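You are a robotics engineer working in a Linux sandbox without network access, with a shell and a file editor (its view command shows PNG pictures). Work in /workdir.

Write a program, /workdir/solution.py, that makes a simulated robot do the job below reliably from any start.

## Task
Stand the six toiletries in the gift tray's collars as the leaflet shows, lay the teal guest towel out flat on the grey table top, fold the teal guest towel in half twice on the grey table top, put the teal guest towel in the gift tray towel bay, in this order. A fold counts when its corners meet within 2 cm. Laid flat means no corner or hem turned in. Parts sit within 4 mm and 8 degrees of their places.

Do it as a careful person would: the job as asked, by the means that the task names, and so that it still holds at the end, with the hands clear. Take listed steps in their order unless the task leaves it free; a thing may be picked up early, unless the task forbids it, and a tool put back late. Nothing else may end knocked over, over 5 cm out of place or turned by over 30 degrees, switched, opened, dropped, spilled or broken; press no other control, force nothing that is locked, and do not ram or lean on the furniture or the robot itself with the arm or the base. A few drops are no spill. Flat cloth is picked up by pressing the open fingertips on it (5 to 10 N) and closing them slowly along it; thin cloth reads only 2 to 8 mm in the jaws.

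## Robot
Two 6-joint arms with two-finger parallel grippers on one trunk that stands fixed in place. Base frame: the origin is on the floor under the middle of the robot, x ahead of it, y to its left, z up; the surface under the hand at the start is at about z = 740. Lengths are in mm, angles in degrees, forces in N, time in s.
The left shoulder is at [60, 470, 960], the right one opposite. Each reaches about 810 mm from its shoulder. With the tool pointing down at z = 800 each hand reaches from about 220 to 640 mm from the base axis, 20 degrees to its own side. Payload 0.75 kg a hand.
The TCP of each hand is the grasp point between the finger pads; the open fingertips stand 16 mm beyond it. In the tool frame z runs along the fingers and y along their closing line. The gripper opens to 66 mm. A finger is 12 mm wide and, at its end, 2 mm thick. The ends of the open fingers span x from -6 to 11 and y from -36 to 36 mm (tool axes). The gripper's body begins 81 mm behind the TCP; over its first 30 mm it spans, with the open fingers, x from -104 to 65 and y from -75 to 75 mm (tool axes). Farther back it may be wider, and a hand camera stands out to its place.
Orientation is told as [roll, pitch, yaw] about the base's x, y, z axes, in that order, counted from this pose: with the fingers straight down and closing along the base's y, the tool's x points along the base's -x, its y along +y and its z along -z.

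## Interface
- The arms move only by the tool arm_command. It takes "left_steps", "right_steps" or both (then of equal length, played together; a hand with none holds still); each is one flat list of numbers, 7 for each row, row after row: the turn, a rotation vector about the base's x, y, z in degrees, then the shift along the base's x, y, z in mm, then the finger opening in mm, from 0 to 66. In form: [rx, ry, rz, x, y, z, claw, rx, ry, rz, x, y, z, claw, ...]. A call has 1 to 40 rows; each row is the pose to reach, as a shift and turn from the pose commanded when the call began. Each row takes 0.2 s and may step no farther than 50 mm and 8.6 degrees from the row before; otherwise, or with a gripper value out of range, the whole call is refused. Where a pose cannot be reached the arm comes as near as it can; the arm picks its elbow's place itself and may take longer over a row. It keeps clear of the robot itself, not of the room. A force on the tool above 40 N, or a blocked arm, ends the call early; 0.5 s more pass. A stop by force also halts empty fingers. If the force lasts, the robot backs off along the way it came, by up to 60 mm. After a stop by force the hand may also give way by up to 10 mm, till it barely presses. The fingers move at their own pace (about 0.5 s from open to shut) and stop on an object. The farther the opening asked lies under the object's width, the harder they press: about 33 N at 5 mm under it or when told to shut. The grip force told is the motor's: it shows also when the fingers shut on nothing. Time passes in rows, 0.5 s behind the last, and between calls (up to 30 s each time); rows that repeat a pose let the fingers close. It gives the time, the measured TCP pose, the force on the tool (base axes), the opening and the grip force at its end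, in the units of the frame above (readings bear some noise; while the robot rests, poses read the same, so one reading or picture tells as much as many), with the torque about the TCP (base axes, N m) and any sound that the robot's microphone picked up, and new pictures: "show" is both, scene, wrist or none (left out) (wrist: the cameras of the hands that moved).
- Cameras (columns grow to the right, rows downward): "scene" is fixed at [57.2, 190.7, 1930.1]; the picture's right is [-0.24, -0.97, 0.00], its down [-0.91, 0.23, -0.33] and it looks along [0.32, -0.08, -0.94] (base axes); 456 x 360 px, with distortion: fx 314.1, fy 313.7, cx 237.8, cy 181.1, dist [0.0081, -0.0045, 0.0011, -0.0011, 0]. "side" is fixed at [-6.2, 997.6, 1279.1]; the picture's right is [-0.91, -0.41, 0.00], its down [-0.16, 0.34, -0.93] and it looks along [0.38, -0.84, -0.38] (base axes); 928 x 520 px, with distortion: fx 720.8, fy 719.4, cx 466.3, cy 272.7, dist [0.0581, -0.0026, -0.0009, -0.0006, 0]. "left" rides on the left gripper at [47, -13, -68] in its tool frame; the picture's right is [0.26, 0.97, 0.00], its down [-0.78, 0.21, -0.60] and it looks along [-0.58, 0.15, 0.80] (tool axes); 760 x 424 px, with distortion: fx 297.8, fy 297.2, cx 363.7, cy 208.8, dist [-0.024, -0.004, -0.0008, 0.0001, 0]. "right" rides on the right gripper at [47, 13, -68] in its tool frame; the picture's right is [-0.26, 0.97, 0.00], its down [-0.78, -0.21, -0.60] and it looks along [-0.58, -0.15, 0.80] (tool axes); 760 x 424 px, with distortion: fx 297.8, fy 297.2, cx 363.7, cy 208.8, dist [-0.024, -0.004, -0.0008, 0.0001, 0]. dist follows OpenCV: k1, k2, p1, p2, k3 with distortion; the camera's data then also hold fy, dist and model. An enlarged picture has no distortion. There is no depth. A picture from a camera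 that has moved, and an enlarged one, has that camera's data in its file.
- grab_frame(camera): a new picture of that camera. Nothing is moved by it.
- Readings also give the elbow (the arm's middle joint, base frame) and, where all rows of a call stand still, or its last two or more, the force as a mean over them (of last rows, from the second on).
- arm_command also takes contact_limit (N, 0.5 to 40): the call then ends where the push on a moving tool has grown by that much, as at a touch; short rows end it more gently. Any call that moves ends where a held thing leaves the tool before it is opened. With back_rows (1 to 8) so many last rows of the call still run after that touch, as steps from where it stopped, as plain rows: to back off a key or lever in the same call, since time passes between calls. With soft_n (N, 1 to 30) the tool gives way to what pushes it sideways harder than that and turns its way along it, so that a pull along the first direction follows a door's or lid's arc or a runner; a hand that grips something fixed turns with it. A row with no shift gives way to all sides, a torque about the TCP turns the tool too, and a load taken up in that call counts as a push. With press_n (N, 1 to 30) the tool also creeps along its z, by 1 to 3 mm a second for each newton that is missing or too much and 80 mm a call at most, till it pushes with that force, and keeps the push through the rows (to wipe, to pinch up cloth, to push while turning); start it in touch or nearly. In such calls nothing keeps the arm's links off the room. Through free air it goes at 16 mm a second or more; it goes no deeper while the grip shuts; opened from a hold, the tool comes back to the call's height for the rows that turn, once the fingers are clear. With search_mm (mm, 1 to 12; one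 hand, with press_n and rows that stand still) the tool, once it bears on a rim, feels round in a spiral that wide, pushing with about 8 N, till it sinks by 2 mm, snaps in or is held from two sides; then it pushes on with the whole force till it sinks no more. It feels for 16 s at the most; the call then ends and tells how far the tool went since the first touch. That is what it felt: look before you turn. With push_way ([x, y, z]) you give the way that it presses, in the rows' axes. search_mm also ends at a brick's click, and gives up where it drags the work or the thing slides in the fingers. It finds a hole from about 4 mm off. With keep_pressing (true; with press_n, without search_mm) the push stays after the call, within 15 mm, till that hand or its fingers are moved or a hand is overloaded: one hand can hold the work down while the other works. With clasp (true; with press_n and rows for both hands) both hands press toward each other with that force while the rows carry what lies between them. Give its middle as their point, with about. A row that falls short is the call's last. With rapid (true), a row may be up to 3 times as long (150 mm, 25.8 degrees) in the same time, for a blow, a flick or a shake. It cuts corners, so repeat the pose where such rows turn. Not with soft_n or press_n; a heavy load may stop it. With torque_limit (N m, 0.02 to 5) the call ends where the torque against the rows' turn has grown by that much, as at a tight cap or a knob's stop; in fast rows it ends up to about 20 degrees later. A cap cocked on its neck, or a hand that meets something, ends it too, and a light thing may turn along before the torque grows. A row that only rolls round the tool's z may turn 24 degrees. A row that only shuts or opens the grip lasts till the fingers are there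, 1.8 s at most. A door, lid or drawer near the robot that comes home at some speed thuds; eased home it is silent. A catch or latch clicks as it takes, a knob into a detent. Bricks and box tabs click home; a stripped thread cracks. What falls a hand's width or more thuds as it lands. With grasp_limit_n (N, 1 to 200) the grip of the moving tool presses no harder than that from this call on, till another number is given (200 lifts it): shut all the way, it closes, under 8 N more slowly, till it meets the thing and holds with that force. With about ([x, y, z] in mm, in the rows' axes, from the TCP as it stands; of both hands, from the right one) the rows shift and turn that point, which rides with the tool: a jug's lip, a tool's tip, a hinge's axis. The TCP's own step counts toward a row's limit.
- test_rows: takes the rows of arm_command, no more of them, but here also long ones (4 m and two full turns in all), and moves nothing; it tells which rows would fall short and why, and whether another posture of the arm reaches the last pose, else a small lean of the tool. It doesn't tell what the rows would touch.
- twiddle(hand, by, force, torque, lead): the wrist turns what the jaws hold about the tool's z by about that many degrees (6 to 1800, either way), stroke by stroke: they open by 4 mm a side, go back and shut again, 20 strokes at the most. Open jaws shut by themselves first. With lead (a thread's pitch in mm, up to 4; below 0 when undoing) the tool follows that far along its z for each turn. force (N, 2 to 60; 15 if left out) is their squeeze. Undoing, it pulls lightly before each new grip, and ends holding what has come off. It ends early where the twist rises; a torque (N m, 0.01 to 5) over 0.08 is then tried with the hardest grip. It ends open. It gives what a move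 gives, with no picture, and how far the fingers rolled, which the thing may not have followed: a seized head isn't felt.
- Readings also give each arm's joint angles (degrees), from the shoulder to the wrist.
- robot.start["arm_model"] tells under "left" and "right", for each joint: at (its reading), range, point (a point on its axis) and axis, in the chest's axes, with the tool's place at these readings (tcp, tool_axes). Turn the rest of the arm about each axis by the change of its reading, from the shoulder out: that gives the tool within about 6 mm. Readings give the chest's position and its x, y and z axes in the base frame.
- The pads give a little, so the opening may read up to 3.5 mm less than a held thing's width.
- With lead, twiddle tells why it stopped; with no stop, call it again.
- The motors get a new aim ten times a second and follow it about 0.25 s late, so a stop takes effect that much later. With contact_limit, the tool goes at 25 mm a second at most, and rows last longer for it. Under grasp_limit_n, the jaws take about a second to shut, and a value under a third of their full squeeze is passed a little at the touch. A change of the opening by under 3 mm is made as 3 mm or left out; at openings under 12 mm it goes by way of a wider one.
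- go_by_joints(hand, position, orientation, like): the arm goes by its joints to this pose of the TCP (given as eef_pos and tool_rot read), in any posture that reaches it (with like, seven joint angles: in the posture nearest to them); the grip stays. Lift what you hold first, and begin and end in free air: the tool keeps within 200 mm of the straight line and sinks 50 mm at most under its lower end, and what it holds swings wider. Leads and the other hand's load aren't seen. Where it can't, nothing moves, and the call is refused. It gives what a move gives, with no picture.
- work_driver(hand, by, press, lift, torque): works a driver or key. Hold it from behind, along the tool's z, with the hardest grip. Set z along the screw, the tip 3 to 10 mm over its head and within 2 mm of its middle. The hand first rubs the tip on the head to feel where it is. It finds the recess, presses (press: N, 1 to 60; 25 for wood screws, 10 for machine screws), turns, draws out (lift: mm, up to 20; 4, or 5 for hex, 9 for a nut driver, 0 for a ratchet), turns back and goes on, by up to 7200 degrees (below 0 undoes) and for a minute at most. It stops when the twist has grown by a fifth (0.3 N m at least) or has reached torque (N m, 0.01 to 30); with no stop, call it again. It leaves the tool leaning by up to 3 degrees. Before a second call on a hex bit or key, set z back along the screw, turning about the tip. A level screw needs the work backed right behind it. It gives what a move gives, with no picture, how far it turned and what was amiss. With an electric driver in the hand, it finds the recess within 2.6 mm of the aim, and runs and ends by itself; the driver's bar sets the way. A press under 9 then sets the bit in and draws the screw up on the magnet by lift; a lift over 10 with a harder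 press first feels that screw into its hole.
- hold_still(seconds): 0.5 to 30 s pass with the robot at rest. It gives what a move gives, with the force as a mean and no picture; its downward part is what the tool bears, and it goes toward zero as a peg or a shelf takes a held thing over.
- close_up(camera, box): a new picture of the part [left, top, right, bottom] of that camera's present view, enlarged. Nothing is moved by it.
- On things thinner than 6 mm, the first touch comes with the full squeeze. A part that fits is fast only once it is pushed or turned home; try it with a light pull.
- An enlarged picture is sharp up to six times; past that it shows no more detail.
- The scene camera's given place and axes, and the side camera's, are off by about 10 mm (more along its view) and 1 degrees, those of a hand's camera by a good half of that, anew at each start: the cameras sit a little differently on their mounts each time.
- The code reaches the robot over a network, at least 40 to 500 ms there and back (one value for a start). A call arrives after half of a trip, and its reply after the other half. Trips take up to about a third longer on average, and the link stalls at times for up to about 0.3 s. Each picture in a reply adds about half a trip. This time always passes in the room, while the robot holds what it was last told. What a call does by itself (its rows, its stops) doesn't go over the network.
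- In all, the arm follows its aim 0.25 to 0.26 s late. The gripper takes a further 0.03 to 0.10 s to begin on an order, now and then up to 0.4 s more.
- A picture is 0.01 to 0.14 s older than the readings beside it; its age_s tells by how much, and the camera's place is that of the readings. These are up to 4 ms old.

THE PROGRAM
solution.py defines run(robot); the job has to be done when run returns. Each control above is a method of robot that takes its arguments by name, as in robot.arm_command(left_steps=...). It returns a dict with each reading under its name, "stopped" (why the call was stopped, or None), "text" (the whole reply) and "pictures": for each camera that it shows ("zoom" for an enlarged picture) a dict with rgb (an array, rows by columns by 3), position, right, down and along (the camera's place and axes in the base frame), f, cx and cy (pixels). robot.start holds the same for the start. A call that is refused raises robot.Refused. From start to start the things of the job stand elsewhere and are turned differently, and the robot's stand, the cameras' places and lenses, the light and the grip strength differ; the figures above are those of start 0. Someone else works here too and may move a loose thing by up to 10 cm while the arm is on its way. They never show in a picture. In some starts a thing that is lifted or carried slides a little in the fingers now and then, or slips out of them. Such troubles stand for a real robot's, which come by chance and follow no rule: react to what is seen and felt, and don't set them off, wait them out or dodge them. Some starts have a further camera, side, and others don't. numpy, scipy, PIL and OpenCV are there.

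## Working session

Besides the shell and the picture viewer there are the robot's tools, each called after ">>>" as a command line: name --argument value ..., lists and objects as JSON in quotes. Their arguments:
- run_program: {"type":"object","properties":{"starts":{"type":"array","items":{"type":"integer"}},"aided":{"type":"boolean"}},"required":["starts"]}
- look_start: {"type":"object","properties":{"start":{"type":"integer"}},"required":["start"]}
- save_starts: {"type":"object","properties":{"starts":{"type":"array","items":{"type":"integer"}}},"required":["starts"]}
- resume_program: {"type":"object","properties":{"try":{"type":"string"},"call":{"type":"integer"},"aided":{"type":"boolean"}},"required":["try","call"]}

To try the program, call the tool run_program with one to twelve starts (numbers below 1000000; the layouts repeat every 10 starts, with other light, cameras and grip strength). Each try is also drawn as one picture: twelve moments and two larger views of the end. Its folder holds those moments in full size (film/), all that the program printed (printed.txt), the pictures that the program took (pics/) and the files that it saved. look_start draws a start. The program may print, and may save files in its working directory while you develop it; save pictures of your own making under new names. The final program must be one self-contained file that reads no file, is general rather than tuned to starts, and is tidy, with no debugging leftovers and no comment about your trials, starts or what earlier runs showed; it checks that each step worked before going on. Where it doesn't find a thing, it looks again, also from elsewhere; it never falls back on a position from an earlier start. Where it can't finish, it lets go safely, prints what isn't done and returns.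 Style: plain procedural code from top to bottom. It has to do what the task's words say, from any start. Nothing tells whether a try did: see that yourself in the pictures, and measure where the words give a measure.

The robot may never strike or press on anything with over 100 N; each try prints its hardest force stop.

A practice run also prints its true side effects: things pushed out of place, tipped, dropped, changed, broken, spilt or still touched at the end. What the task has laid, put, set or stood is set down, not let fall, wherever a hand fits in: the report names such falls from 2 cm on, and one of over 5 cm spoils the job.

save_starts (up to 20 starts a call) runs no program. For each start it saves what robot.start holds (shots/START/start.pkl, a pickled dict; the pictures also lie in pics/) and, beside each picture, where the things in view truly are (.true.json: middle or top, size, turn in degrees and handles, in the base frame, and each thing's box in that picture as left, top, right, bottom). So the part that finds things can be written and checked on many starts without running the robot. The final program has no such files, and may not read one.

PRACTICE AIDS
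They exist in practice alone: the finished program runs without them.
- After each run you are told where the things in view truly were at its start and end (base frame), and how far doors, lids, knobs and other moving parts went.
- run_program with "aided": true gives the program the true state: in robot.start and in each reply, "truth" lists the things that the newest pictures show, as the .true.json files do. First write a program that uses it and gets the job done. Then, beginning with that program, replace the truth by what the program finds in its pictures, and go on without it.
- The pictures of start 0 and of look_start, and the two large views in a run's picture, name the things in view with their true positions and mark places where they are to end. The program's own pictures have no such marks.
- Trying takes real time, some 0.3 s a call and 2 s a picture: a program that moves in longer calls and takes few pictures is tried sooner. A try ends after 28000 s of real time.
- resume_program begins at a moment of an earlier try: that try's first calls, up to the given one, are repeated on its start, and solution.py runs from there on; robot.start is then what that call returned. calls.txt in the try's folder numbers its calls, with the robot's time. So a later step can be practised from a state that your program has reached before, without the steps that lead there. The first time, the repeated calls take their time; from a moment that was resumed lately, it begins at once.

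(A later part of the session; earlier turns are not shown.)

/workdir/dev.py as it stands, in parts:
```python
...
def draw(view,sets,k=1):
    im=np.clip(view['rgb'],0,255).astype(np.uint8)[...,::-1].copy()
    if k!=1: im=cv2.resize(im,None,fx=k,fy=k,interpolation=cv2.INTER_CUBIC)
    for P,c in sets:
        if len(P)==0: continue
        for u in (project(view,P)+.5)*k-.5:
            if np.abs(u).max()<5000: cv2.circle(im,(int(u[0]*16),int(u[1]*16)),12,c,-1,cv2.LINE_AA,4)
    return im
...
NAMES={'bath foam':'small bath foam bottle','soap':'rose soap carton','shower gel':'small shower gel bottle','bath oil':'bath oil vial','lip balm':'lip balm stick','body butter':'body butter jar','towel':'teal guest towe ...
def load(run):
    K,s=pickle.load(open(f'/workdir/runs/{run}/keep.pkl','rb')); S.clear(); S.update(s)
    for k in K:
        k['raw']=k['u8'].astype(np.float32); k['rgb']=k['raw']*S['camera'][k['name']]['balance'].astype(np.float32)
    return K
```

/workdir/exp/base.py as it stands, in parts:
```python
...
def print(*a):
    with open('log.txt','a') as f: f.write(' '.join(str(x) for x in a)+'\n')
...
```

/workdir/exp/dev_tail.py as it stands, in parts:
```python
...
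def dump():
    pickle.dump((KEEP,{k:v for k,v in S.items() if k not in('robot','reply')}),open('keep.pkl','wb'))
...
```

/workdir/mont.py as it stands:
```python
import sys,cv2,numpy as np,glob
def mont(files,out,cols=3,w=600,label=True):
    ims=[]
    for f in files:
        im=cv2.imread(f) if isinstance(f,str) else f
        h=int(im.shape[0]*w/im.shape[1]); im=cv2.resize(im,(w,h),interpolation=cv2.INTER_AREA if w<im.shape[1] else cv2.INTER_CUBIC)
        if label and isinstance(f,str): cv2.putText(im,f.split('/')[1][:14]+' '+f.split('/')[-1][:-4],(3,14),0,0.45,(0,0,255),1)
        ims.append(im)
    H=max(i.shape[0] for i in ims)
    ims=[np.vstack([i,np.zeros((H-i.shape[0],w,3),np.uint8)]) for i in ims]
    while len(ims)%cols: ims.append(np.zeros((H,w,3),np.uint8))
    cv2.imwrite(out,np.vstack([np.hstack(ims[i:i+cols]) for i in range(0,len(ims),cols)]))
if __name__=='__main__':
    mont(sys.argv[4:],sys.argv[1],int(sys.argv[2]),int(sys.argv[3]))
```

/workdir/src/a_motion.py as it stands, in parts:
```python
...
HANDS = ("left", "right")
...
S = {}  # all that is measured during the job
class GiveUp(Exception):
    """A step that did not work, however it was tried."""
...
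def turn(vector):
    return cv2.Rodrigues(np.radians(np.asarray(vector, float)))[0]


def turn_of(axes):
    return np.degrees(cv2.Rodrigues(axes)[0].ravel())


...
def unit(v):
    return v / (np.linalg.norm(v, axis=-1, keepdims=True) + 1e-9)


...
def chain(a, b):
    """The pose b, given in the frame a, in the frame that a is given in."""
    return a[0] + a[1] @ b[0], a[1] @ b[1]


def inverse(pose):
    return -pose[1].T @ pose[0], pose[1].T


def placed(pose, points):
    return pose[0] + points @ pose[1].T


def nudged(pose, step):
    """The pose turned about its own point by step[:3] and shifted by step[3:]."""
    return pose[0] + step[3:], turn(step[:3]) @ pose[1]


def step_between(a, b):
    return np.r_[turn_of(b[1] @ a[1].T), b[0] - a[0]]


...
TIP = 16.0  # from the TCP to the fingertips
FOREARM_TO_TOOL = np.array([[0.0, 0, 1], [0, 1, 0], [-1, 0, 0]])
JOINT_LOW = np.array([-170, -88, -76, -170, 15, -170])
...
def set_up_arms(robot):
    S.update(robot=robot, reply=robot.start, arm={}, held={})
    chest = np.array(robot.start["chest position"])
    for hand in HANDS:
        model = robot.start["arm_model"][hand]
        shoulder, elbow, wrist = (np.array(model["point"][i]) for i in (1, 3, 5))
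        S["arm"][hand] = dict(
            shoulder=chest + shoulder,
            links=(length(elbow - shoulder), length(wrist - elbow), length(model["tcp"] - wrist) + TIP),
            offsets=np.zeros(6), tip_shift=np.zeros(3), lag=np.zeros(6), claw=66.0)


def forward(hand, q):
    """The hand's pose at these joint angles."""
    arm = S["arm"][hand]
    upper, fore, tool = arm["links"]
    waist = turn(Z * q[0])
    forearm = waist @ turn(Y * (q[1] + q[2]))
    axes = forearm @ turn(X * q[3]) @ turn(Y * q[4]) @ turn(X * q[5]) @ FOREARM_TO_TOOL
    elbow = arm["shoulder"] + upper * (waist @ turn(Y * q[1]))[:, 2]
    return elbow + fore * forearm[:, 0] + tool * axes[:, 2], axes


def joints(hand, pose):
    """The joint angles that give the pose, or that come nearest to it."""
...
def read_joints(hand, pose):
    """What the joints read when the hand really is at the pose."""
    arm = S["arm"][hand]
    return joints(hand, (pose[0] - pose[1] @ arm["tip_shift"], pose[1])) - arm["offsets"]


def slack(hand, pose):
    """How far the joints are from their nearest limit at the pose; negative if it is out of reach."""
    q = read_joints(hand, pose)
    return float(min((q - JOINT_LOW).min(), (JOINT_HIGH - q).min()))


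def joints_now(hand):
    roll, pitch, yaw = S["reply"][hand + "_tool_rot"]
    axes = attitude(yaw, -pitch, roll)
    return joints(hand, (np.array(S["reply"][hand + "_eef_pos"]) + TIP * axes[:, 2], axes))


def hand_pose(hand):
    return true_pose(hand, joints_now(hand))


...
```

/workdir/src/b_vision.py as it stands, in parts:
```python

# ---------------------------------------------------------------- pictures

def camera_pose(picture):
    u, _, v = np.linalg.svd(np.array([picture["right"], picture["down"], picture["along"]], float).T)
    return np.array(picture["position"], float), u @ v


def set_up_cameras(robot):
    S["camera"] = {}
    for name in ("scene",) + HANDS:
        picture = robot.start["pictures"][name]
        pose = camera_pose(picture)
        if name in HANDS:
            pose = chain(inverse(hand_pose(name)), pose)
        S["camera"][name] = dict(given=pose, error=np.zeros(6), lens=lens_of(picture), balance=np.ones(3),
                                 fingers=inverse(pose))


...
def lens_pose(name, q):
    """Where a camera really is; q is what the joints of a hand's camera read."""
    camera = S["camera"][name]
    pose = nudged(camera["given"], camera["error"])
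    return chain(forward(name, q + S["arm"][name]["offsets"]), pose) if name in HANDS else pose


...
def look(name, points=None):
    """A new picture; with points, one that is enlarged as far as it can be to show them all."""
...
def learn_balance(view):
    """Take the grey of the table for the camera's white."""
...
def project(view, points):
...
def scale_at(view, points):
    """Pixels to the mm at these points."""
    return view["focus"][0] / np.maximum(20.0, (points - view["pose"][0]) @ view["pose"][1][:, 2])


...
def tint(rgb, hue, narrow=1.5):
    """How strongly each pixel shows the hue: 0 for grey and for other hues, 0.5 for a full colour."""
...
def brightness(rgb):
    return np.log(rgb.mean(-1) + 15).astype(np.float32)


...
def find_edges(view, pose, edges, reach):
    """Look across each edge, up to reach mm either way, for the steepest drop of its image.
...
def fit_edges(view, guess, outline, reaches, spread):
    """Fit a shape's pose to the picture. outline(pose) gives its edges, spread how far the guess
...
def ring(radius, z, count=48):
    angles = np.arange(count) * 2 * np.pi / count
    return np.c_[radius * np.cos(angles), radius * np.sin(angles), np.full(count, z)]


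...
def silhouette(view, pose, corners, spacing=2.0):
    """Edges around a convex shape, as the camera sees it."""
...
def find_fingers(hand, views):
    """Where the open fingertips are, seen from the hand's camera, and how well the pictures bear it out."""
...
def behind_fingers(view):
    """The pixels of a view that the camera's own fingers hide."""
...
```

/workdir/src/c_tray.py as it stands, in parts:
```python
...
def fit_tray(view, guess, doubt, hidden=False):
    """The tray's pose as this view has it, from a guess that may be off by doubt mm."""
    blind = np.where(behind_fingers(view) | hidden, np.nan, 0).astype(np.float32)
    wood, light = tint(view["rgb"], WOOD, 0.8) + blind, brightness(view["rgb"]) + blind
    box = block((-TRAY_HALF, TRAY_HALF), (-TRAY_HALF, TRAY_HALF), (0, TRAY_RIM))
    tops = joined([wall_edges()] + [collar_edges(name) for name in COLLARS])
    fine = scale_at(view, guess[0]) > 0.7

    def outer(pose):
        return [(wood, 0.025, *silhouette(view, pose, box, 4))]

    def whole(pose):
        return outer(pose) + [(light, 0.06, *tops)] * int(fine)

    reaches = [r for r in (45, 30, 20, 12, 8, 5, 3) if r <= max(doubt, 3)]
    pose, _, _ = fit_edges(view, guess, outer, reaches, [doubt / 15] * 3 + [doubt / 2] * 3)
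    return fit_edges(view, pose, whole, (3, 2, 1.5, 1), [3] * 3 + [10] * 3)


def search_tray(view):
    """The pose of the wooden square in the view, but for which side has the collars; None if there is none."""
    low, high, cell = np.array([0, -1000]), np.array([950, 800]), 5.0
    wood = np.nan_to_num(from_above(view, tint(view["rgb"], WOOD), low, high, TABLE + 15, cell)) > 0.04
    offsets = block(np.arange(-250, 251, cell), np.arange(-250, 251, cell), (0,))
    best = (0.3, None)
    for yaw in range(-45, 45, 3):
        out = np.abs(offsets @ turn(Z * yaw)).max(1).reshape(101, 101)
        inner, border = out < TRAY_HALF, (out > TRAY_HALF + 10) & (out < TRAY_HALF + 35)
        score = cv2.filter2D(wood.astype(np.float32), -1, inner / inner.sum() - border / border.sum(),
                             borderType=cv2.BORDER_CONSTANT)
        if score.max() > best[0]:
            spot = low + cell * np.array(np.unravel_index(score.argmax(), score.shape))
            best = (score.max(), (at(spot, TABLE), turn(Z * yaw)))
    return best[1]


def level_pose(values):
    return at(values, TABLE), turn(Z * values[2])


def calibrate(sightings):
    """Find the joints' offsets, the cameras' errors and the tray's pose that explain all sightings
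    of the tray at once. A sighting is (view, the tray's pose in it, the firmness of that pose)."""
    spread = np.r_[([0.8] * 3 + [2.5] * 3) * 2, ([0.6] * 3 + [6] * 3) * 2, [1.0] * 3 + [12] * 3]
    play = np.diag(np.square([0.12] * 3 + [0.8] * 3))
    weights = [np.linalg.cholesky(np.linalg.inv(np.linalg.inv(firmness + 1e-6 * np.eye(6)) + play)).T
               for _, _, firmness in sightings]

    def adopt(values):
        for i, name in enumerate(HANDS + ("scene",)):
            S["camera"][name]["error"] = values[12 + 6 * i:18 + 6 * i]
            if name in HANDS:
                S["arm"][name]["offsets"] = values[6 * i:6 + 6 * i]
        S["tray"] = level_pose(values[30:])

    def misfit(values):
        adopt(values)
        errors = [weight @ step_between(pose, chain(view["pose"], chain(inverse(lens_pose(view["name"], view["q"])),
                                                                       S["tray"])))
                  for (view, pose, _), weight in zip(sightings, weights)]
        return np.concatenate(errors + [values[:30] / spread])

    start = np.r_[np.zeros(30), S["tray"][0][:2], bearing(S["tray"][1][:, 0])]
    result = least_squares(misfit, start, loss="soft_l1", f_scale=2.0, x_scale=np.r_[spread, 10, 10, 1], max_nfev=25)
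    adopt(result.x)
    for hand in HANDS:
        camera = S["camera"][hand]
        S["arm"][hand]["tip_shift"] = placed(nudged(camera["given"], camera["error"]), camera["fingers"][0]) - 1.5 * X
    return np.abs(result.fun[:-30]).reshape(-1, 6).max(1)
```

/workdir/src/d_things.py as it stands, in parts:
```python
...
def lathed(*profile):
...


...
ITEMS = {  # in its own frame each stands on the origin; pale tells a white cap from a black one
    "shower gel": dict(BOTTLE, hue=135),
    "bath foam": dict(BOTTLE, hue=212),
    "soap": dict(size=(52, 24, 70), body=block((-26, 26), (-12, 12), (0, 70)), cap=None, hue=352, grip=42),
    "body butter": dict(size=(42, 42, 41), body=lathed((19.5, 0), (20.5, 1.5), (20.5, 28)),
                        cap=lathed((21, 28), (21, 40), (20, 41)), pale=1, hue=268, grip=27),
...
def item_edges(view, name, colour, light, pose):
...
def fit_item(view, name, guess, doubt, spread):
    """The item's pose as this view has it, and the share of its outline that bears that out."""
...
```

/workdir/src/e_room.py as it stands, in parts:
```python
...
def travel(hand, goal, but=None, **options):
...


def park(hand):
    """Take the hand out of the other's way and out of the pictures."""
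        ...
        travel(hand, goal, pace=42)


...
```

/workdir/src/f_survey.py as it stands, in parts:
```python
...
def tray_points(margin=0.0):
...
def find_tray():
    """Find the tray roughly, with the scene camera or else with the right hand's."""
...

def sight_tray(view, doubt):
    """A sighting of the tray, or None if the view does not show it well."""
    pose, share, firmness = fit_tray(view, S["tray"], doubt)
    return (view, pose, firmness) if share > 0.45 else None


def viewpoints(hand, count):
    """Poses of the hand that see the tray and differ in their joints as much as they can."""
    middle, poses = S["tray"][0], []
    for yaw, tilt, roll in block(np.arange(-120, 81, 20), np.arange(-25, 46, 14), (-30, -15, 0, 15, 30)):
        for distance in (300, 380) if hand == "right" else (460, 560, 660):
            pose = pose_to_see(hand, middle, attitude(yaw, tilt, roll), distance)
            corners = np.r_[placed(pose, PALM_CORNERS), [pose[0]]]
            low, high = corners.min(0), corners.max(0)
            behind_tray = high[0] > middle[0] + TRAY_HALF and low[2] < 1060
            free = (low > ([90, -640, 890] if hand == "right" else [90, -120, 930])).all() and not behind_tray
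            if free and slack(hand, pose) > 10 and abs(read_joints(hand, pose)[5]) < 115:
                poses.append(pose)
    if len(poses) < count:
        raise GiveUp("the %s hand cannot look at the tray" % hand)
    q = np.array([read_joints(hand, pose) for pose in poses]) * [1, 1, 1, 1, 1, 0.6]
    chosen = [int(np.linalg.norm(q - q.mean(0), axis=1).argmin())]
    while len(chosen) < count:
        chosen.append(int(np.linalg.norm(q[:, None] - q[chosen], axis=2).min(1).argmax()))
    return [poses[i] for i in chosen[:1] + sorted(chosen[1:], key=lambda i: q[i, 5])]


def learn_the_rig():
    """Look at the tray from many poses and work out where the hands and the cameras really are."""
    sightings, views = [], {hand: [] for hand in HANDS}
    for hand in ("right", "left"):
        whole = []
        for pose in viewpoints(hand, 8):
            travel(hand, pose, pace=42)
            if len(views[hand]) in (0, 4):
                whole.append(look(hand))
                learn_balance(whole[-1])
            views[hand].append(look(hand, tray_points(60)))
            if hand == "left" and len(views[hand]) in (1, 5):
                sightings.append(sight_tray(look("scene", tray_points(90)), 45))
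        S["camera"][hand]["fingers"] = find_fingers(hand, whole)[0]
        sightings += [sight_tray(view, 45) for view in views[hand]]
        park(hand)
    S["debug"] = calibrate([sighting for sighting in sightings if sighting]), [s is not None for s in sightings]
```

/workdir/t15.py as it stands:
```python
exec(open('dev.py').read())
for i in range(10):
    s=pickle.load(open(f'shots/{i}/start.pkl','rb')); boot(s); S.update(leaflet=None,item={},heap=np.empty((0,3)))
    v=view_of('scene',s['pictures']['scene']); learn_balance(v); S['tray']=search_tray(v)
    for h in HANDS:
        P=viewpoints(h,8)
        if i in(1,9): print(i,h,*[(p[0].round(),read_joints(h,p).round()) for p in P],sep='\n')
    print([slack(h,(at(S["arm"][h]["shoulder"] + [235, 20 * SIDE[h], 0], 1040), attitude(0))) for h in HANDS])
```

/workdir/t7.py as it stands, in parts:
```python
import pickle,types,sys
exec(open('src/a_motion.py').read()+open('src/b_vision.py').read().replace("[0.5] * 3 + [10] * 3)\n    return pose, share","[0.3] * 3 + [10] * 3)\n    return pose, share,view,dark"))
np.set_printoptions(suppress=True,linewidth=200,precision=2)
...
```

View /workdir/v/a.png

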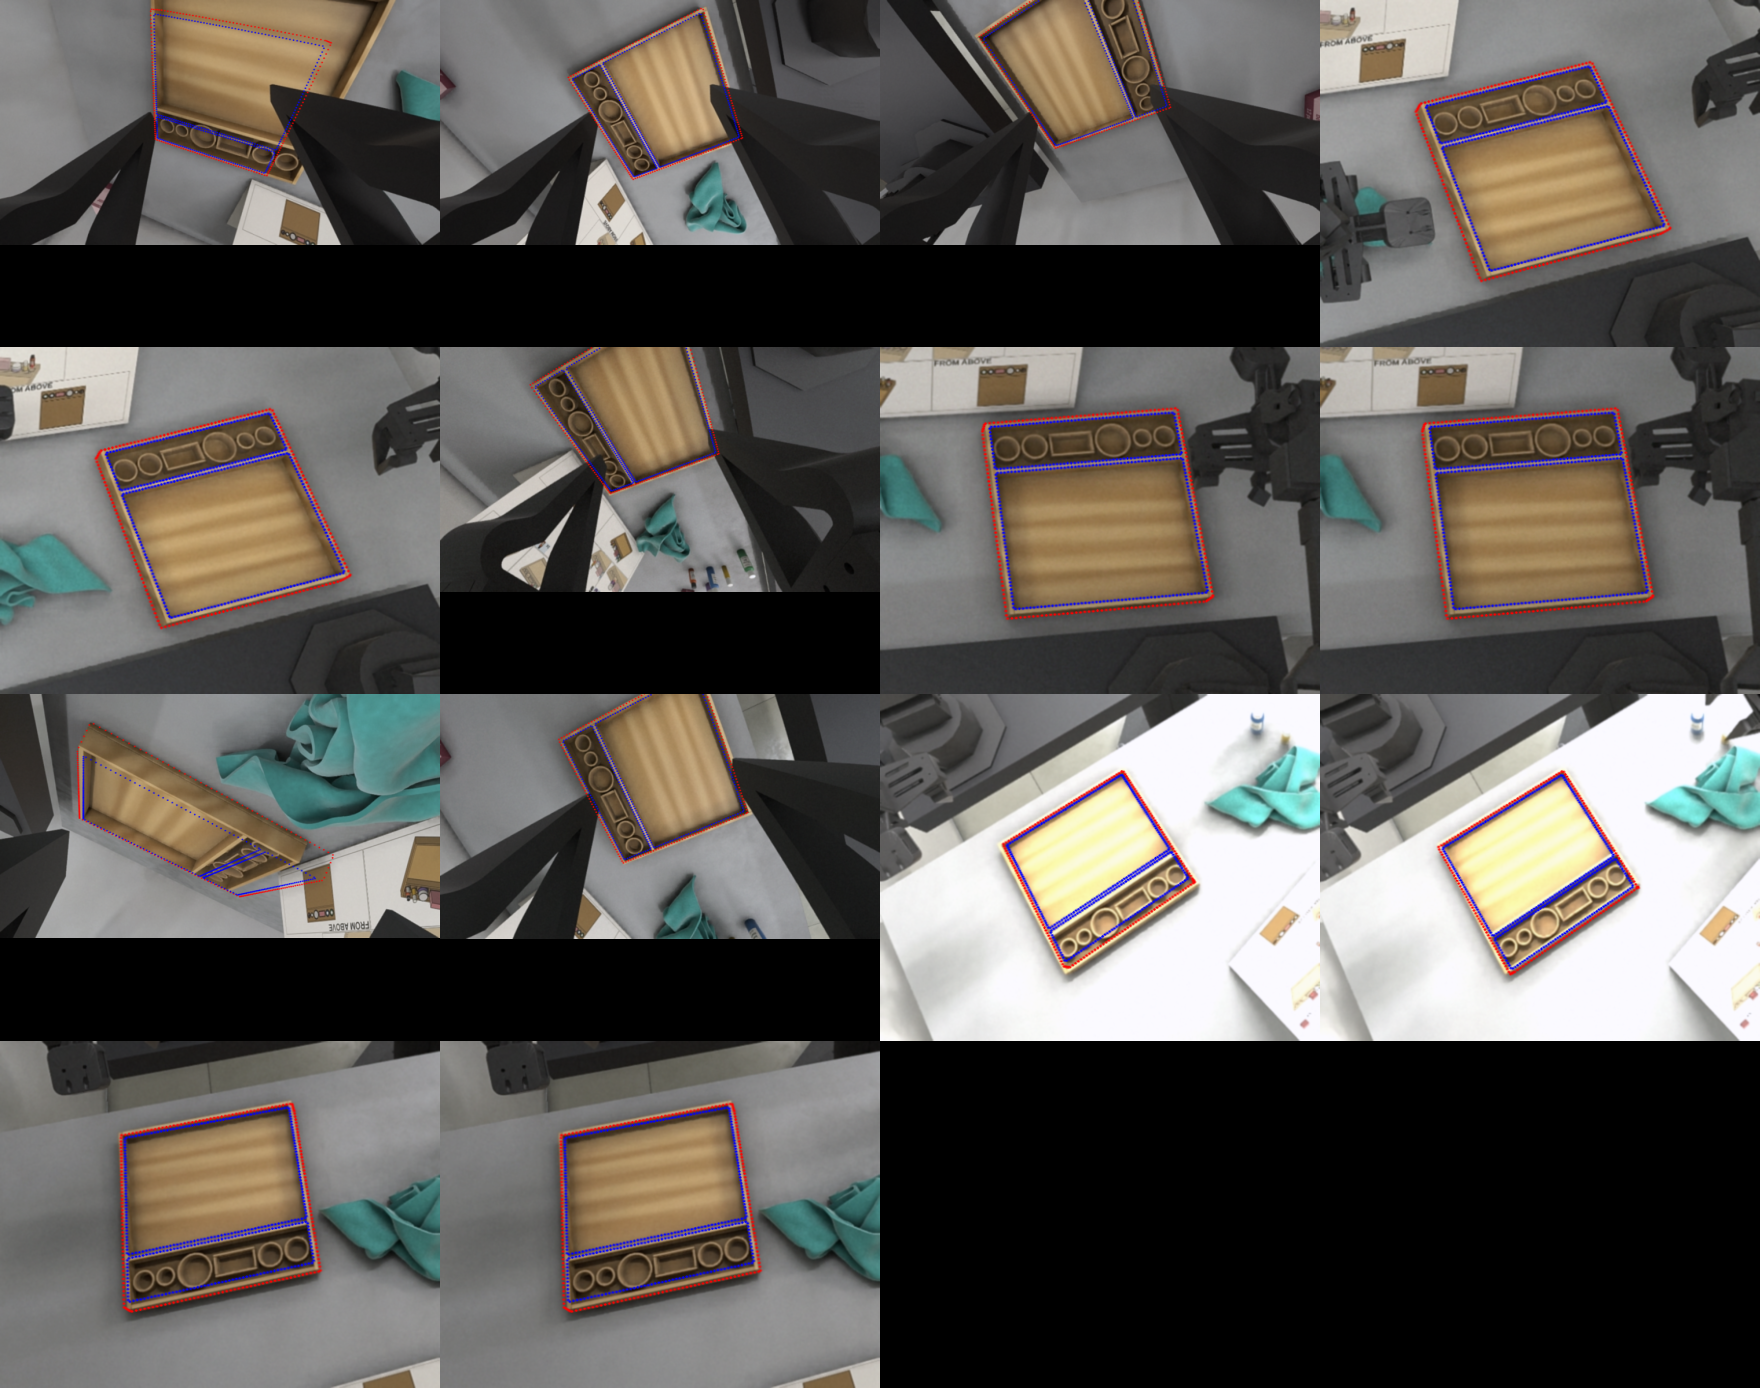

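```bash
cd /workdir && python3 - <<'EOF'
s=open('src/c_tray.py').read()
a=s.index('    fine = scale_at(view, guess[0])'); b=s.index('def search_tray')
s=s[:a]+'''    wooden = np.minimum(wood, 0.06)
    reaches = [r for r in (60, 45, 30, 20, 12, 8, 5, 3) if r <= max(doubt, 3)]
    pose, _, _ = fit_edges(view, guess, lambda pose: [(wooden, 0.02, *silhouette(view, pose, box, 4))],
                           reaches, [doubt / 40] * 3 + [doubt / 2, doubt / 2, doubt / 8])
    return fit_edges(view, pose, lambda pose: [(np.minimum(wood, 0.12), 0.025, *silhouette(view, pose, box, 4)),
                                               (light, 0.06, *tops)], (3, 3, 2, 1.5, 1), [0.5] * 3 + [5] * 3)


'''+s[b:]
s=s.replace('''    play = np.diag(np.square([0.12] * 3 + [0.8] * 3))
    weights = [np.linalg.cholesky(np.linalg.inv(np.linalg.inv(firmness + 1e-6 * np.eye(6)) + play)).T
               for _, _, firmness in sightings]
''','''    weights = []
    for view, pose, firmness in sightings:
        play = np.diag(np.square([0.15] * 3 + [0.8] * 3))
        if view["name"] == "scene":
            ray = np.r_[0, 0, 0, unit(pose[0] - view["pose"][0])]
            play += np.diag([1.0, 1, 0, 0, 0, 0]) + 100 * np.outer(ray, ray)
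        weights.append(np.linalg.cholesky(np.linalg.inv(np.linalg.inv(firmness + 1e-6 * np.eye(6)) + play)).T)
''')
s=s.replace('''            if name in HANDS:
                S["arm"][name]["offsets"] = values[6 * i:6 + 6 * i]
''','''            if name in HANDS:
                camera = S["camera"][name]
                tips = placed(nudged(camera["given"], camera["error"]), camera["fingers"][0])
                S["arm"][name].update(offsets=values[6 * i:6 + 6 * i], tip_shift=tips - 1.8 * X)
''')
s=s.replace('''        errors = [weight @ step_between(pose, chain(view["pose"], chain(inverse(lens_pose(view["name"], view["q"])),
                                                                       S["tray"])))
                  for (view, pose, _), weight in zip(sightings, weights)]
        return np.concatenate(errors + [values[:30] / spread])
''','''        errors = [weight @ step_between(pose, as_taken(view, S["tray"]))
                  for (view, pose, _), weight in zip(sightings, weights)]
        return np.concatenate(errors + [values[:30] / spread] + [S["arm"][hand]["tip_shift"] - 2 * X for hand in HANDS])
''')
a=s.index('    for hand in HANDS:\n        camera = S["camera"][hand]')
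s=s[:a]+'''    return np.abs(result.fun[:6 * len(sightings)]).reshape(-1, 6).max(1)
'''
s=s.replace('''def calibrate(''','''def as_taken(view, pose):
    """Where a view that was taken before the latest calibration has a true pose."""
    return chain(view["pose"], chain(inverse(lens_pose(view["name"], view["q"])), pose))


def calibrate(''').replace('loss="soft_l1", f_scale=2.0','loss="cauchy", f_scale=3.0').replace('''    result = least_squares(misfit, start, loss="cauchy", f_scale=3.0, x_scale=np.r_[spread, 10, 10, 1], max_nfev=25)
''','''    for loss in ("soft_l1", "cauchy"):
        result = least_squares(misfit, start, loss=loss, f_scale=2.0, x_scale=np.r_[spread, 10, 10, 1], max_nfev=15)
        start = result.x
''')
open('src/c_tray.py','w').write(s)
s=open('src/f_survey.py').read()
a=s.index('def sight_tray'); b=s.index('def viewpoints')
s=s[:a]+s[b:]
a=s.index('def learn_the_rig')
s=s[:a]+'''def agree_on_tray(views):
    """Calibrate from these views of the tray; tells whether enough of each hand's agree."""
    for doubt in (60, 5):
        guesses = [as_taken(view, S["tray"]) if doubt < 10 else S["tray"] for view in views]
        fits = [fit_tray(view, guess, doubt) for view, guess in zip(views, guesses)]
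        sightings = [(view, pose, firmness) for view, (pose, share, firmness) in zip(views, fits) if share > 0.5]
        if not sightings:
            return False
        misfits = calibrate(sightings)
    agreeing = [view["name"] for (view, _, _), misfit in zip(sightings, misfits) if misfit < 4]
    return all(agreeing.count(hand) >= 6 for hand in HANDS)


def learn_the_rig():
    """Look at the tray from many poses and work out where the hands and the cameras really are."""
    for _ in range(3):
        find_tray()
        views = []
        for hand in ("right", "left"):
            whole = []
            for number, pose in enumerate(viewpoints(hand, 8)):
                travel(hand, pose, pace=42)
                if number in (0, 4):
                    whole.append(look(hand))
                    learn_balance(whole[-1])
                if hand == "right" and number == 0:
                    sides = [chain(S["tray"], (np.zeros(3), turn(Z * yaw))) for yaw in (0, 90, 180, 270)]
                    S["tray"] = max(sides, key=lambda side: fit_tray(whole[0], side, 60)[1])
                if hand == "left" and number == 0:
                    views.append(look("scene", tray_points(90)))
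                views.append(look(hand, tray_points(60)))
            S["camera"][hand]["fingers"] = find_fingers(hand, whole)[0]
            park(hand)
        if agree_on_tray(views):
            return
    raise GiveUp("the cameras do not agree on where the tray is")
'''
s=s.replace('''            if free and slack(hand, pose) > 10 and abs(read_joints(hand, pose)[5]) < 115:
                poses.append(pose)
    if len(poses) < count:''','''            if free and slack(hand, pose) > 8 and abs(read_joints(hand, pose)[5]) < 115:
                poses.append(pose)
    if len(poses) < count:''').replace("(460, 560, 660)","(460, 530, 600, 680, 760)").replace("[90, -120, 930]","[90, -150, 920]")
open('src/f_survey.py','w').write(s)
EOF
cat > t16.py <<'EOF'
exec(open('dev.py').read())
cal=calibrate
def calibrate(sg):
    m=cal(sg); print('  ',len(sg),m); return m
for st in (0,4,7,9):
    K=load(f'007_start{st}'); V=[k for k in K if k['tag']=='cal']; S['tray']=V[0]['tray']; t0=time.time()
    print(st,[round(fit_tray(V[0],chain(S["tray"], (np.zeros(3), turn(Z * yaw))),60)[1],2) for yaw in (0,90,180,270)])
    print(st,agree_on_tray(V),S['tray'][0]-K[-1]['truth']['gift tray']['centre'],time.time()-t0)
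    for h in HANDS: print('  ',h,S['arm'][h]['offsets'],S['camera'][h]['error'],S['arm'][h]['tip_shift'])
    print('  ',S['camera']['scene']['error'])
    for k in K:
        k['pose']=lens_pose(k['name'],k['q'])
        if k['tag']=='item' and k['item'] in('soap','lip balm'):
            t=k['truth'][NAMES[k['item']]]; p=level_pose([*t['centre'][:2],t['yaw']])
            pose,share=fit_item(k,k['item'],p,8,[.3,.3,5 if k['item']=='soap' else .1,10,10,5]); print('     ',k['item'],step_between(p,pose),round(share,2))
    pickle.dump((K,dict(S)),open(f'runs/007_start{st}/recal.pkl','wb'))
EOF
python3 t16.py; python3 t15.py | grep -c '^\['
```

```text
0 [np.float64(0.95), np.float64(0.47), np.float64(0.38), np.float64(0.38)]
   18 [0.58 1.02 1.27 2.07 1.   1.27 0.99 1.69 0.23 0.22 0.88 1.13 1.37 0.99 1.24 0.62 0.85 0.96]
   18 [0.56 0.98 1.26 2.06 0.99 1.26 0.99 1.57 0.21 0.21 0.87 1.16 1.37 0.98 1.23 0.62 0.85 0.95]
0 True [ -6.3   -2.15 -15.  ] 5.011342763900757
   left [-1.58  0.52 -0.7   3.53  1.08  1.99] [-0.19  0.05  0.14 -7.31 -3.48  7.18] [ 0.66 -0.31  1.05]
   right [ 0.13 -0.07  0.13 -1.12  2.01  0.84] [-0.23 -0.24  0.06  4.02  0.87  2.73] [ 1.33 -0.67  0.21]
   [ 1.09  0.16 -0.66 -2.56  1.08 -5.99]
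      soap [-0.14 -0.08 -0.05  0.14 -2.2  -1.78] 1.0
      soap [-0.03 -0.12  0.05 -0.65 -2.07 -1.83] 0.65
      lip balm [-0.06  0.03  0.   -2.39 -3.03 -0.35] 0.91
      lip balm [-0.07 -0.01 -0.   -2.14 -3.03 -0.88] 1.0
4 [np.float64(0.91), np.float64(0.43), np.float64(0.41), np.float64(0.54)]
   18 [0.89 1.46 1.97 1.04 1.74 1.03 2.54 0.46 0.6  0.59 0.96 2.34 1.09 0.51 0.69 1.08 1.26 0.99]
   18 [0.8  1.41 2.02 1.06 1.74 1.02 2.52 0.47 0.67 0.64 0.95 2.33 1.09 0.52 0.69 1.06 1.26 0.99]
4 True [  4.27   0.9  -15.  ] 5.3682169914245605
   left [ 0.88 -0.05 -0.09 -4.19 -2.64 -1.74] [ 0.19 -0.27 -0.1   7.89 -3.07 -3.77] [ 7.22  0.55 -6.19]
   right [-1.45 -0.3   0.3   3.72 -1.22 -1.36] [-0.    0.33 -0.05  7.51 -0.79 -8.55] [ 1.26 -0.25 -0.35]
   [-0.69 -0.34 -0.38 11.01  1.48 -1.61]
      soap [ 0.26 -0.18  0.1   5.67 -3.34  3.62] 0.92
      soap [ 0.07 -0.17 -0.04  5.09 -3.78  3.87] 0.79
      lip balm [ 0.16 -0.13 -0.    5.22 -0.58  5.04] 0.89
      lip balm [ 0.12 -0.24  0.    4.81 -0.74  5.02] 0.96
7 [np.float64(0.96), np.float64(0.47), np.float64(0.43), np.float64(0.39)]
   16 [0.75 1.6  1.72 0.89 1.37 1.48 0.56 0.66 0.64 1.61 1.02 0.61 1.35 0.71 0.52 0.94]
   16 [0.75 1.59 1.65 0.88 1.33 1.39 0.56 0.66 0.73 2.3  1.13 0.61 1.35 0.75 0.54 0.91]
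7 True [  0.24   0.49 -15.  ] 4.778679847717285
   left [-0.08 -0.02  0.1   0.21 -0.41 -0.39] [-0.29  0.12 -0.05 -4.69  3.75 -0.15] [ 2.06  0.35 -0.71]
   right [-1.05 -0.02 -0.3   2.62  0.56  0.85] [-0.12  0.05  0.06 -7.44 -7.12 10.84] [1.9  0.82 0.88]
   [-0. -0. -0.  0. -0.  0.]
      soap [-0.04  0.06 -0.31  1.48  0.75 -1.35] 0.99
      soap [-1.75 -0.61 -0.01  2.36 -1.18 -1.63] 0.8
      lip balm [-0.08 -0.06  0.    0.38  1.53  2.12] 0.89
      lip balm [-0.04  0.04 -0.    1.23  1.09  1.72] 1.0
9 [np.float64(0.74), np.float64(0.52), np.float64(0.38), np.float64(0.4)]
   18 [1.73 1.93 1.16 1.03 0.66 1.05 1.03 2.36 0.63 0.6  0.51 1.36 1.03 0.69 0.56 1.18 0.41 0.68]
   18 [1.72 1.82 1.17 1.01 0.64 1.11 0.87 2.19 0.62 0.6  0.52 1.37 1.02 0.7  0.57 1.19 0.41 0.67]
9 True [  2.4   -2.55 -15.  ] 4.9039812088012695
   left [ 0.36 -0.04 -0.16 -1.67 -1.02 -0.72] [-0.23 -0.56 -0.06 -0.68  2.49  6.29] [2.22 0.11 0.05]
   right [-0.23 -0.08 -0.18 -0.2  -0.38  0.21] [-0.34 -0.72  0.01  3.26  2.63 -9.72] [ 2.07 -0.32  0.52]
   [ 0.16 -0.17 -0.11 -9.57  0.5  -2.21]
      soap [ 0.01 -0.5  -0.26  4.19 -2.11 -0.97] 0.94
      lip balm [ 0.13  0.06  0.    3.26 -1.92  0.35] 0.94
      lip balm [-0.03 -0.05  0.    3.23 -1.76  1.85] 1.0
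10
```

```bash
cd /workdir && python3 - <<'EOF'
s=open('src/a_motion.py').read()
s=s.replace("offsets=np.zeros(6), tip_shift=np.zeros(3), lag","offsets=np.zeros(6), lag")
s=s.replace('''    arm = S["arm"][hand]
    point, axes = forward(hand, q + arm["offsets"])
    return point + axes @ arm["tip_shift"], axes
''','''    point, axes = forward(hand, q + S["arm"][hand]["offsets"])
    return point + axes @ PAD_MIDDLE, axes
''').replace('''    arm = S["arm"][hand]
    return joints(hand, (pose[0] - pose[1] @ arm["tip_shift"], pose[1])) - arm["offsets"]
''','''    return joints(hand, (pose[0] - pose[1] @ PAD_MIDDLE, pose[1])) - S["arm"][hand]["offsets"]
''').replace('''FOREARM_TO_TOOL =''','''PAD_MIDDLE = 2.0 * X  # the pads lie a little beside the tool's axis
FOREARM_TO_TOOL =''',1)
open('src/a_motion.py','w').write(s)
s=open('src/b_vision.py').read()
s=s.replace('''    pose = nudged(camera["given"], camera["error"])
    return chain(forward(name, q + S["arm"][name]["offsets"]), pose) if name in HANDS else pose
''','''    if name not in HANDS:
        return nudged(camera["given"], camera["error"])
    axes = turn(camera["error"][:3]) @ camera["given"][1]
    return chain(forward(name, q + S["arm"][name]["offsets"]), (FINGERTIPS - axes @ camera["fingers"][0], axes))
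''').replace('''def camera_pose(picture):''','''FINGERTIPS = 3.8 * X  # the point between the visible ends of the fingers


def camera_pose(picture):''').replace("fingers=inverse(pose))","fingers=chain(inverse(pose), (FINGERTIPS, np.eye(3))))").replace('''------ pictures

FINGERTIPS''','''------ pictures

FINGERTIPS''')
s=s.replace('''        if name in HANDS:
            pose = chain(inverse(hand_pose(name)), pose)''','''        if name in HANDS:
            pose = chain(inverse(forward(name, joints_now(name))), pose)''')
open('src/b_vision.py','w').write(s)
s=open('src/c_tray.py').read()
s=s.replace("([0.6] * 3 + [6] * 3) * 2,","[0.6] * 6,")
a=s.index('    def adopt'); b=s.index('    def misfit(values)')
s=s[:a]+'''    def adopt(values):
        for i, hand in enumerate(HANDS):
            S["arm"][hand]["offsets"] = values[6 * i:6 + 6 * i]
            S["camera"][hand]["error"] = values[12 + 3 * i:15 + 3 * i]
        S["camera"]["scene"]["error"] = values[18:24]
        S["tray"] = level_pose(values[24:])

'''+s[b:]
s=s.replace('''errors + [values[:30] / spread] + [S["arm"][hand]["tip_shift"] - 2 * X for hand in HANDS])''','errors + [values[:24] / spread])').replace("np.zeros(30)","np.zeros(24)").replace('camera["error"][:3]','camera["error"]')
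open('src/c_tray.py','w').write(s)
s=open('src/f_survey.py').read()
s=s.replace('''        sightings = [(view, pose, firmness) for view, (pose, share, firmness) in zip(views, fits) if share > 0.5]''','''        sightings = [(view, pose, firmness) for view, (pose, share, firmness) in zip(views, fits) if share > 0.35]''')
s=s.replace('''            S["camera"][hand]["fingers"] = find_fingers(hand, whole)[0]
''','''            S["camera"][hand]["fingers"] = find_fingers(hand, whole)[0]
''')
open('src/f_survey.py','w').write(s)
EOF
sed -i "s/,S\['arm'\]\[h\]\['tip_shift'\]//" t16.py exp/e4.py; python3 t16.py
cat > t17.py <<'EOF'
exec(open('dev.py').read())
D={}
for st in (0,4,7,9):
    K,s=pickle.load(open(f'runs/007_start{st}/recal.pkl','rb')); S.update(s)
    for k in K:
        if k['tag']!='item' or k['item']=='soap': continue
        n=k['item']; t=k['truth'][NAMES[n]]; p=level_pose([*t['centre'][:2],0])
        blind=np.where(behind_fingers(k),np.nan,0).astype(np.float32)
        pose,share=fit_item(k,n,p,12,[.3,.3,.1,10,10,1])
        D.setdefault('bottle' if n in('shower gel','bath foam') else n,[]).append([k,n,pose,tint(k['rgb'],ITEMS[n]['hue'])+blind,brightness(k['rgb'])+blind,S['camera']])
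P0={'bottle':[14,64,71,9.7,86,1.5,1.2],'bath oil':[11,46,50,8,64,1.5,1.2],'lip balm':[9,44,44,9,66,1.5,1.2],'body butter':[20.5,28,28,21,41,1.5,1.2]}
LAB={'bottle':(18,60),'bath oil':(10,44),'lip balm':(0,0),'body butter':(0,0)}
def shape(g):
    r,zs,zn,rc,top,b,c=g
    return lathed((r-b,0),(r,b),(r,zs),(min(r,rc),zn)),lathed((rc,zn),(rc,top-c),(rc-c,top))
def sd(view,pose,corners,T):
    u=project(view,placed(pose,corners)); h=u[cv2.convexHull(u.astype(np.float32),returnPoints=False)[:,0]]
    e=unit(np.roll(h,-1,0)-h); nrm=e[:,::-1]*[1,-1]; nrm*=np.sign(((h-h.mean(0))*nrm).sum(1))[:,None]
    return ((T[:,None]-h)*nrm).sum(2).max(1)/scale_at(view,pose[0]+30*Z)
ims=[]
for kind,V in D.items():
    g=np.array(P0[kind],float)
    for reach in (5,3,2,1.5):
        E=[]
        for v in V:
            k,n,pose,col,light,_=v; ITEMS[n]['body'],ITEMS[n]['cap']=shape(g)
            e=item_edges(k,n,col,light,pose); z=e[0][2][:,2]; m=(z<LAB[kind][0])|(z>LAB[kind][1])
            e[0]=(np.minimum(col,.06),.015,*[a[m] for a in e[0][2:]])
            E.append([find_edges(k,pose,[x],reach)[1] if len(x[2]) else np.zeros((0,2)) for x in e])
        def res(y):
            b,c=shape(y[:7]); o=[]
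            for i,(v,e) in enumerate(zip(V,E)):
                p=nudged(v[2],y[7+6*i:13+6*i]); o+=[sd(v[0],p,b,e[0]),sd(v[0],p,c,np.r_[e[1],e[2]]),[(p[0][2]-740)/3],turn_of(p[1])*[2,2,5]]
            return np.concatenate(o+[[(y[4]-P0[kind][4])*5,(y[1]-y[2])*(5 if kind[0]=='l' or 'butter' in kind else 0)],(y[:7]-P0[kind])*.1])
        r=least_squares(res,np.r_[g,np.zeros(6*len(V))],loss='soft_l1',f_scale=.15,max_nfev=6,diff_step=None); g=r.x[:7]
        for i,v in enumerate(V): v[2]=nudged(v[2],r.x[7+6*i:13+6*i])
    print(kind,g,np.median(np.abs(r.fun)),np.array([v[2][0][2]-740 for v in V]))
    for v in V[:3]:
        z=np.zeros((2,2),np.float32); k,n,p=v[:3]
        ims.append(draw(k,[(placed(p,e[2]),c) for e,c in zip(item_edges(k,n,z,z,p),[(0,0,255),(0,255,0),(255,0,0)])]+[(placed(p,ring(g[0],h,60)),(0,255,255)) for h in LAB[kind] if h])[:,180:600])
mont(ims,'v/a.png',6,300)
EOF
time python3 t17.py
```

```text
0 [np.float64(0.95), np.float64(0.47), np.float64(0.38), np.float64(0.38)]
   18 [0.81 1.94 1.6  2.27 1.22 1.49 1.17 1.52 0.22 0.21 0.72 1.5  1.64 0.94 1.51 0.58 0.94 0.94]
   18 [0.8  1.88 1.59 2.23 1.21 1.45 1.16 1.51 0.21 0.2  0.72 1.47 1.63 0.93 1.52 0.57 0.94 0.95]
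0 True [ -7.07  -1.36 -15.  ] 4.48615288734436
   left [-1.64  0.64 -0.82  3.55  1.12  2.06] [-0.18 -0.02  0.12]
   right [ 0.19 -0.11  0.23 -1.08  1.99  0.96] [-0.22 -0.3   0.1 ]
   [ 1.12  0.15 -0.76 -2.39  1.7  -5.82]
      soap [-0.14 -0.09 -0.15 -0.57 -1.73 -0.81] 1.0
      soap [-0.04 -0.14 -0.07 -1.35 -1.55 -0.99] 0.66
      lip balm [-0.07  0.03  0.   -3.38 -2.72  0.23] 0.91
      lip balm [-0.07 -0.02 -0.   -3.21 -2.59 -0.44] 1.0
4 [np.float64(0.91), np.float64(0.43), np.float64(0.41), np.float64(0.54)]
   18 [0.99 1.71 1.7  1.98 3.16 2.39 3.45 2.25 0.58 0.57 1.35 2.84 2.1  1.27 1.99 2.67 2.81 2.77]
   18 [0.99 1.68 1.76 2.01 3.09 2.37 3.37 2.25 0.65 0.62 1.35 2.83 2.1  1.26 1.99 2.67 2.79 2.76]
4 True [  4.42  -1.19 -15.  ] 4.631506681442261
   left [ 1.07 -1.18  1.   -4.2  -2.78 -1.73] [ 0.26 -0.08 -0.13]
   right [-1.78 -0.35  0.34  3.69 -1.15 -1.88] [0.11 0.24 0.04]
   [-0.77 -0.32 -0.24 10.68  0.37 -1.86]
      soap [ 0.19 -0.18  0.31  6.65 -2.66  0.49] 0.92
      soap [ 0.04 -0.15  0.17  6.55 -3.36  1.61] 0.79
      lip balm [ 0.1  -0.09 -0.    5.81 -0.37  0.6 ] 0.89
      lip balm [ 0.07 -0.22  0.    5.6  -0.66  1.6 ] 0.95
7 [np.float64(0.96), np.float64(0.47), np.float64(0.43), np.float64(0.39)]
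   18 [0.65 1.56 1.94 1.11 1.46 1.74 0.78 1.17 0.5  0.44 0.59 1.75 1.1  0.67 1.26 0.78 0.69 0.91]
   18 [0.64 1.53 1.86 1.1  1.41 1.63 0.81 1.18 0.5  0.44 0.71 2.47 1.23 0.69 1.26 0.81 0.7  0.9 ]
7 True [ -0.07   0.07 -15.  ] 4.068366527557373
   left [-0.1  -0.1   0.15  0.21 -0.41 -0.44] [-0.3   0.12 -0.04]
   right [-1.09  0.08 -0.29  2.63  0.53  0.85] [-0.2   0.06 -0.03]
   [-0.11  0.7  -1.2   4.42  1.22  8.47]
      soap [-0.04  0.04 -0.28  1.24  0.45 -1.83] 0.99
      soap [-1.75 -0.62  0.02  2.09 -1.52 -2.06] 0.8
      lip balm [-0.09 -0.08 -0.    0.04  1.29  1.85] 0.89
      lip balm [-0.04  0.03 -0.    0.92  0.77  1.33] 1.0
9 [np.float64(0.74), np.float64(0.52), np.float64(0.38), np.float64(0.4)]
   18 [1.81 1.73 1.34 1.07 0.62 1.26 1.05 2.23 0.63 0.61 0.56 1.36 1.   0.82 0.57 1.14 0.58 0.72]
   18 [1.86 1.6  1.23 0.93 0.63 1.13 0.59 1.87 0.61 0.62 0.56 1.37 1.01 0.82 0.58 1.16 0.56 0.7 ]
9 True [  2.01  -2.56 -15.  ] 4.346925258636475
   left [ 0.34 -0.07 -0.11 -1.67 -1.03 -0.74] [-0.24 -0.55 -0.05]
   right [-0.24 -0.06 -0.13 -0.2  -0.41  0.2 ] [-0.3  -0.72  0.05]
   [ 0.16 -0.17 -0.13 -9.76  0.47 -2.23]
      soap [ 0.01 -0.49 -0.25  4.09 -2.4  -0.86] 0.94
      lip balm [ 0.14  0.05  0.    3.04 -2.08  0.49] 0.92
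      lip balm [-0.02 -0.04  0.    3.08 -2.03  1.98] 1.0
bottle [14.4  63.73 69.52  9.8  86.13  0.    2.49] 0.08247389944652159 [-0.91 -1.17  0.32  0.24 -0.91  0.08  0.37  1.56 -0.74 -0.74 -0.34  0.19 -0.22  0.16 -0.08  0.31]
lip balm [ 9.33 44.17 44.17  9.06 66.    1.66  0.96] 0.042099010350696735 [-0.39 -1.52 -0.21  0.19  0.37 -0.09  0.66  0.75]
bath oil [11.28 45.67 50.76  8.37 64.    1.83  0.53] 0.07181529037267617 [-0.5   2.11  2.3   0.01 -0.24]
body butter [21.11 27.93 27.93 21.19 41.    1.85  0.57] 0.038773814604325205 [-0.2   0.6  -0.26 -0.55  0.27  0.24]
real	0m14.764s
user	0m19.160s
sys	0m0.719s
```

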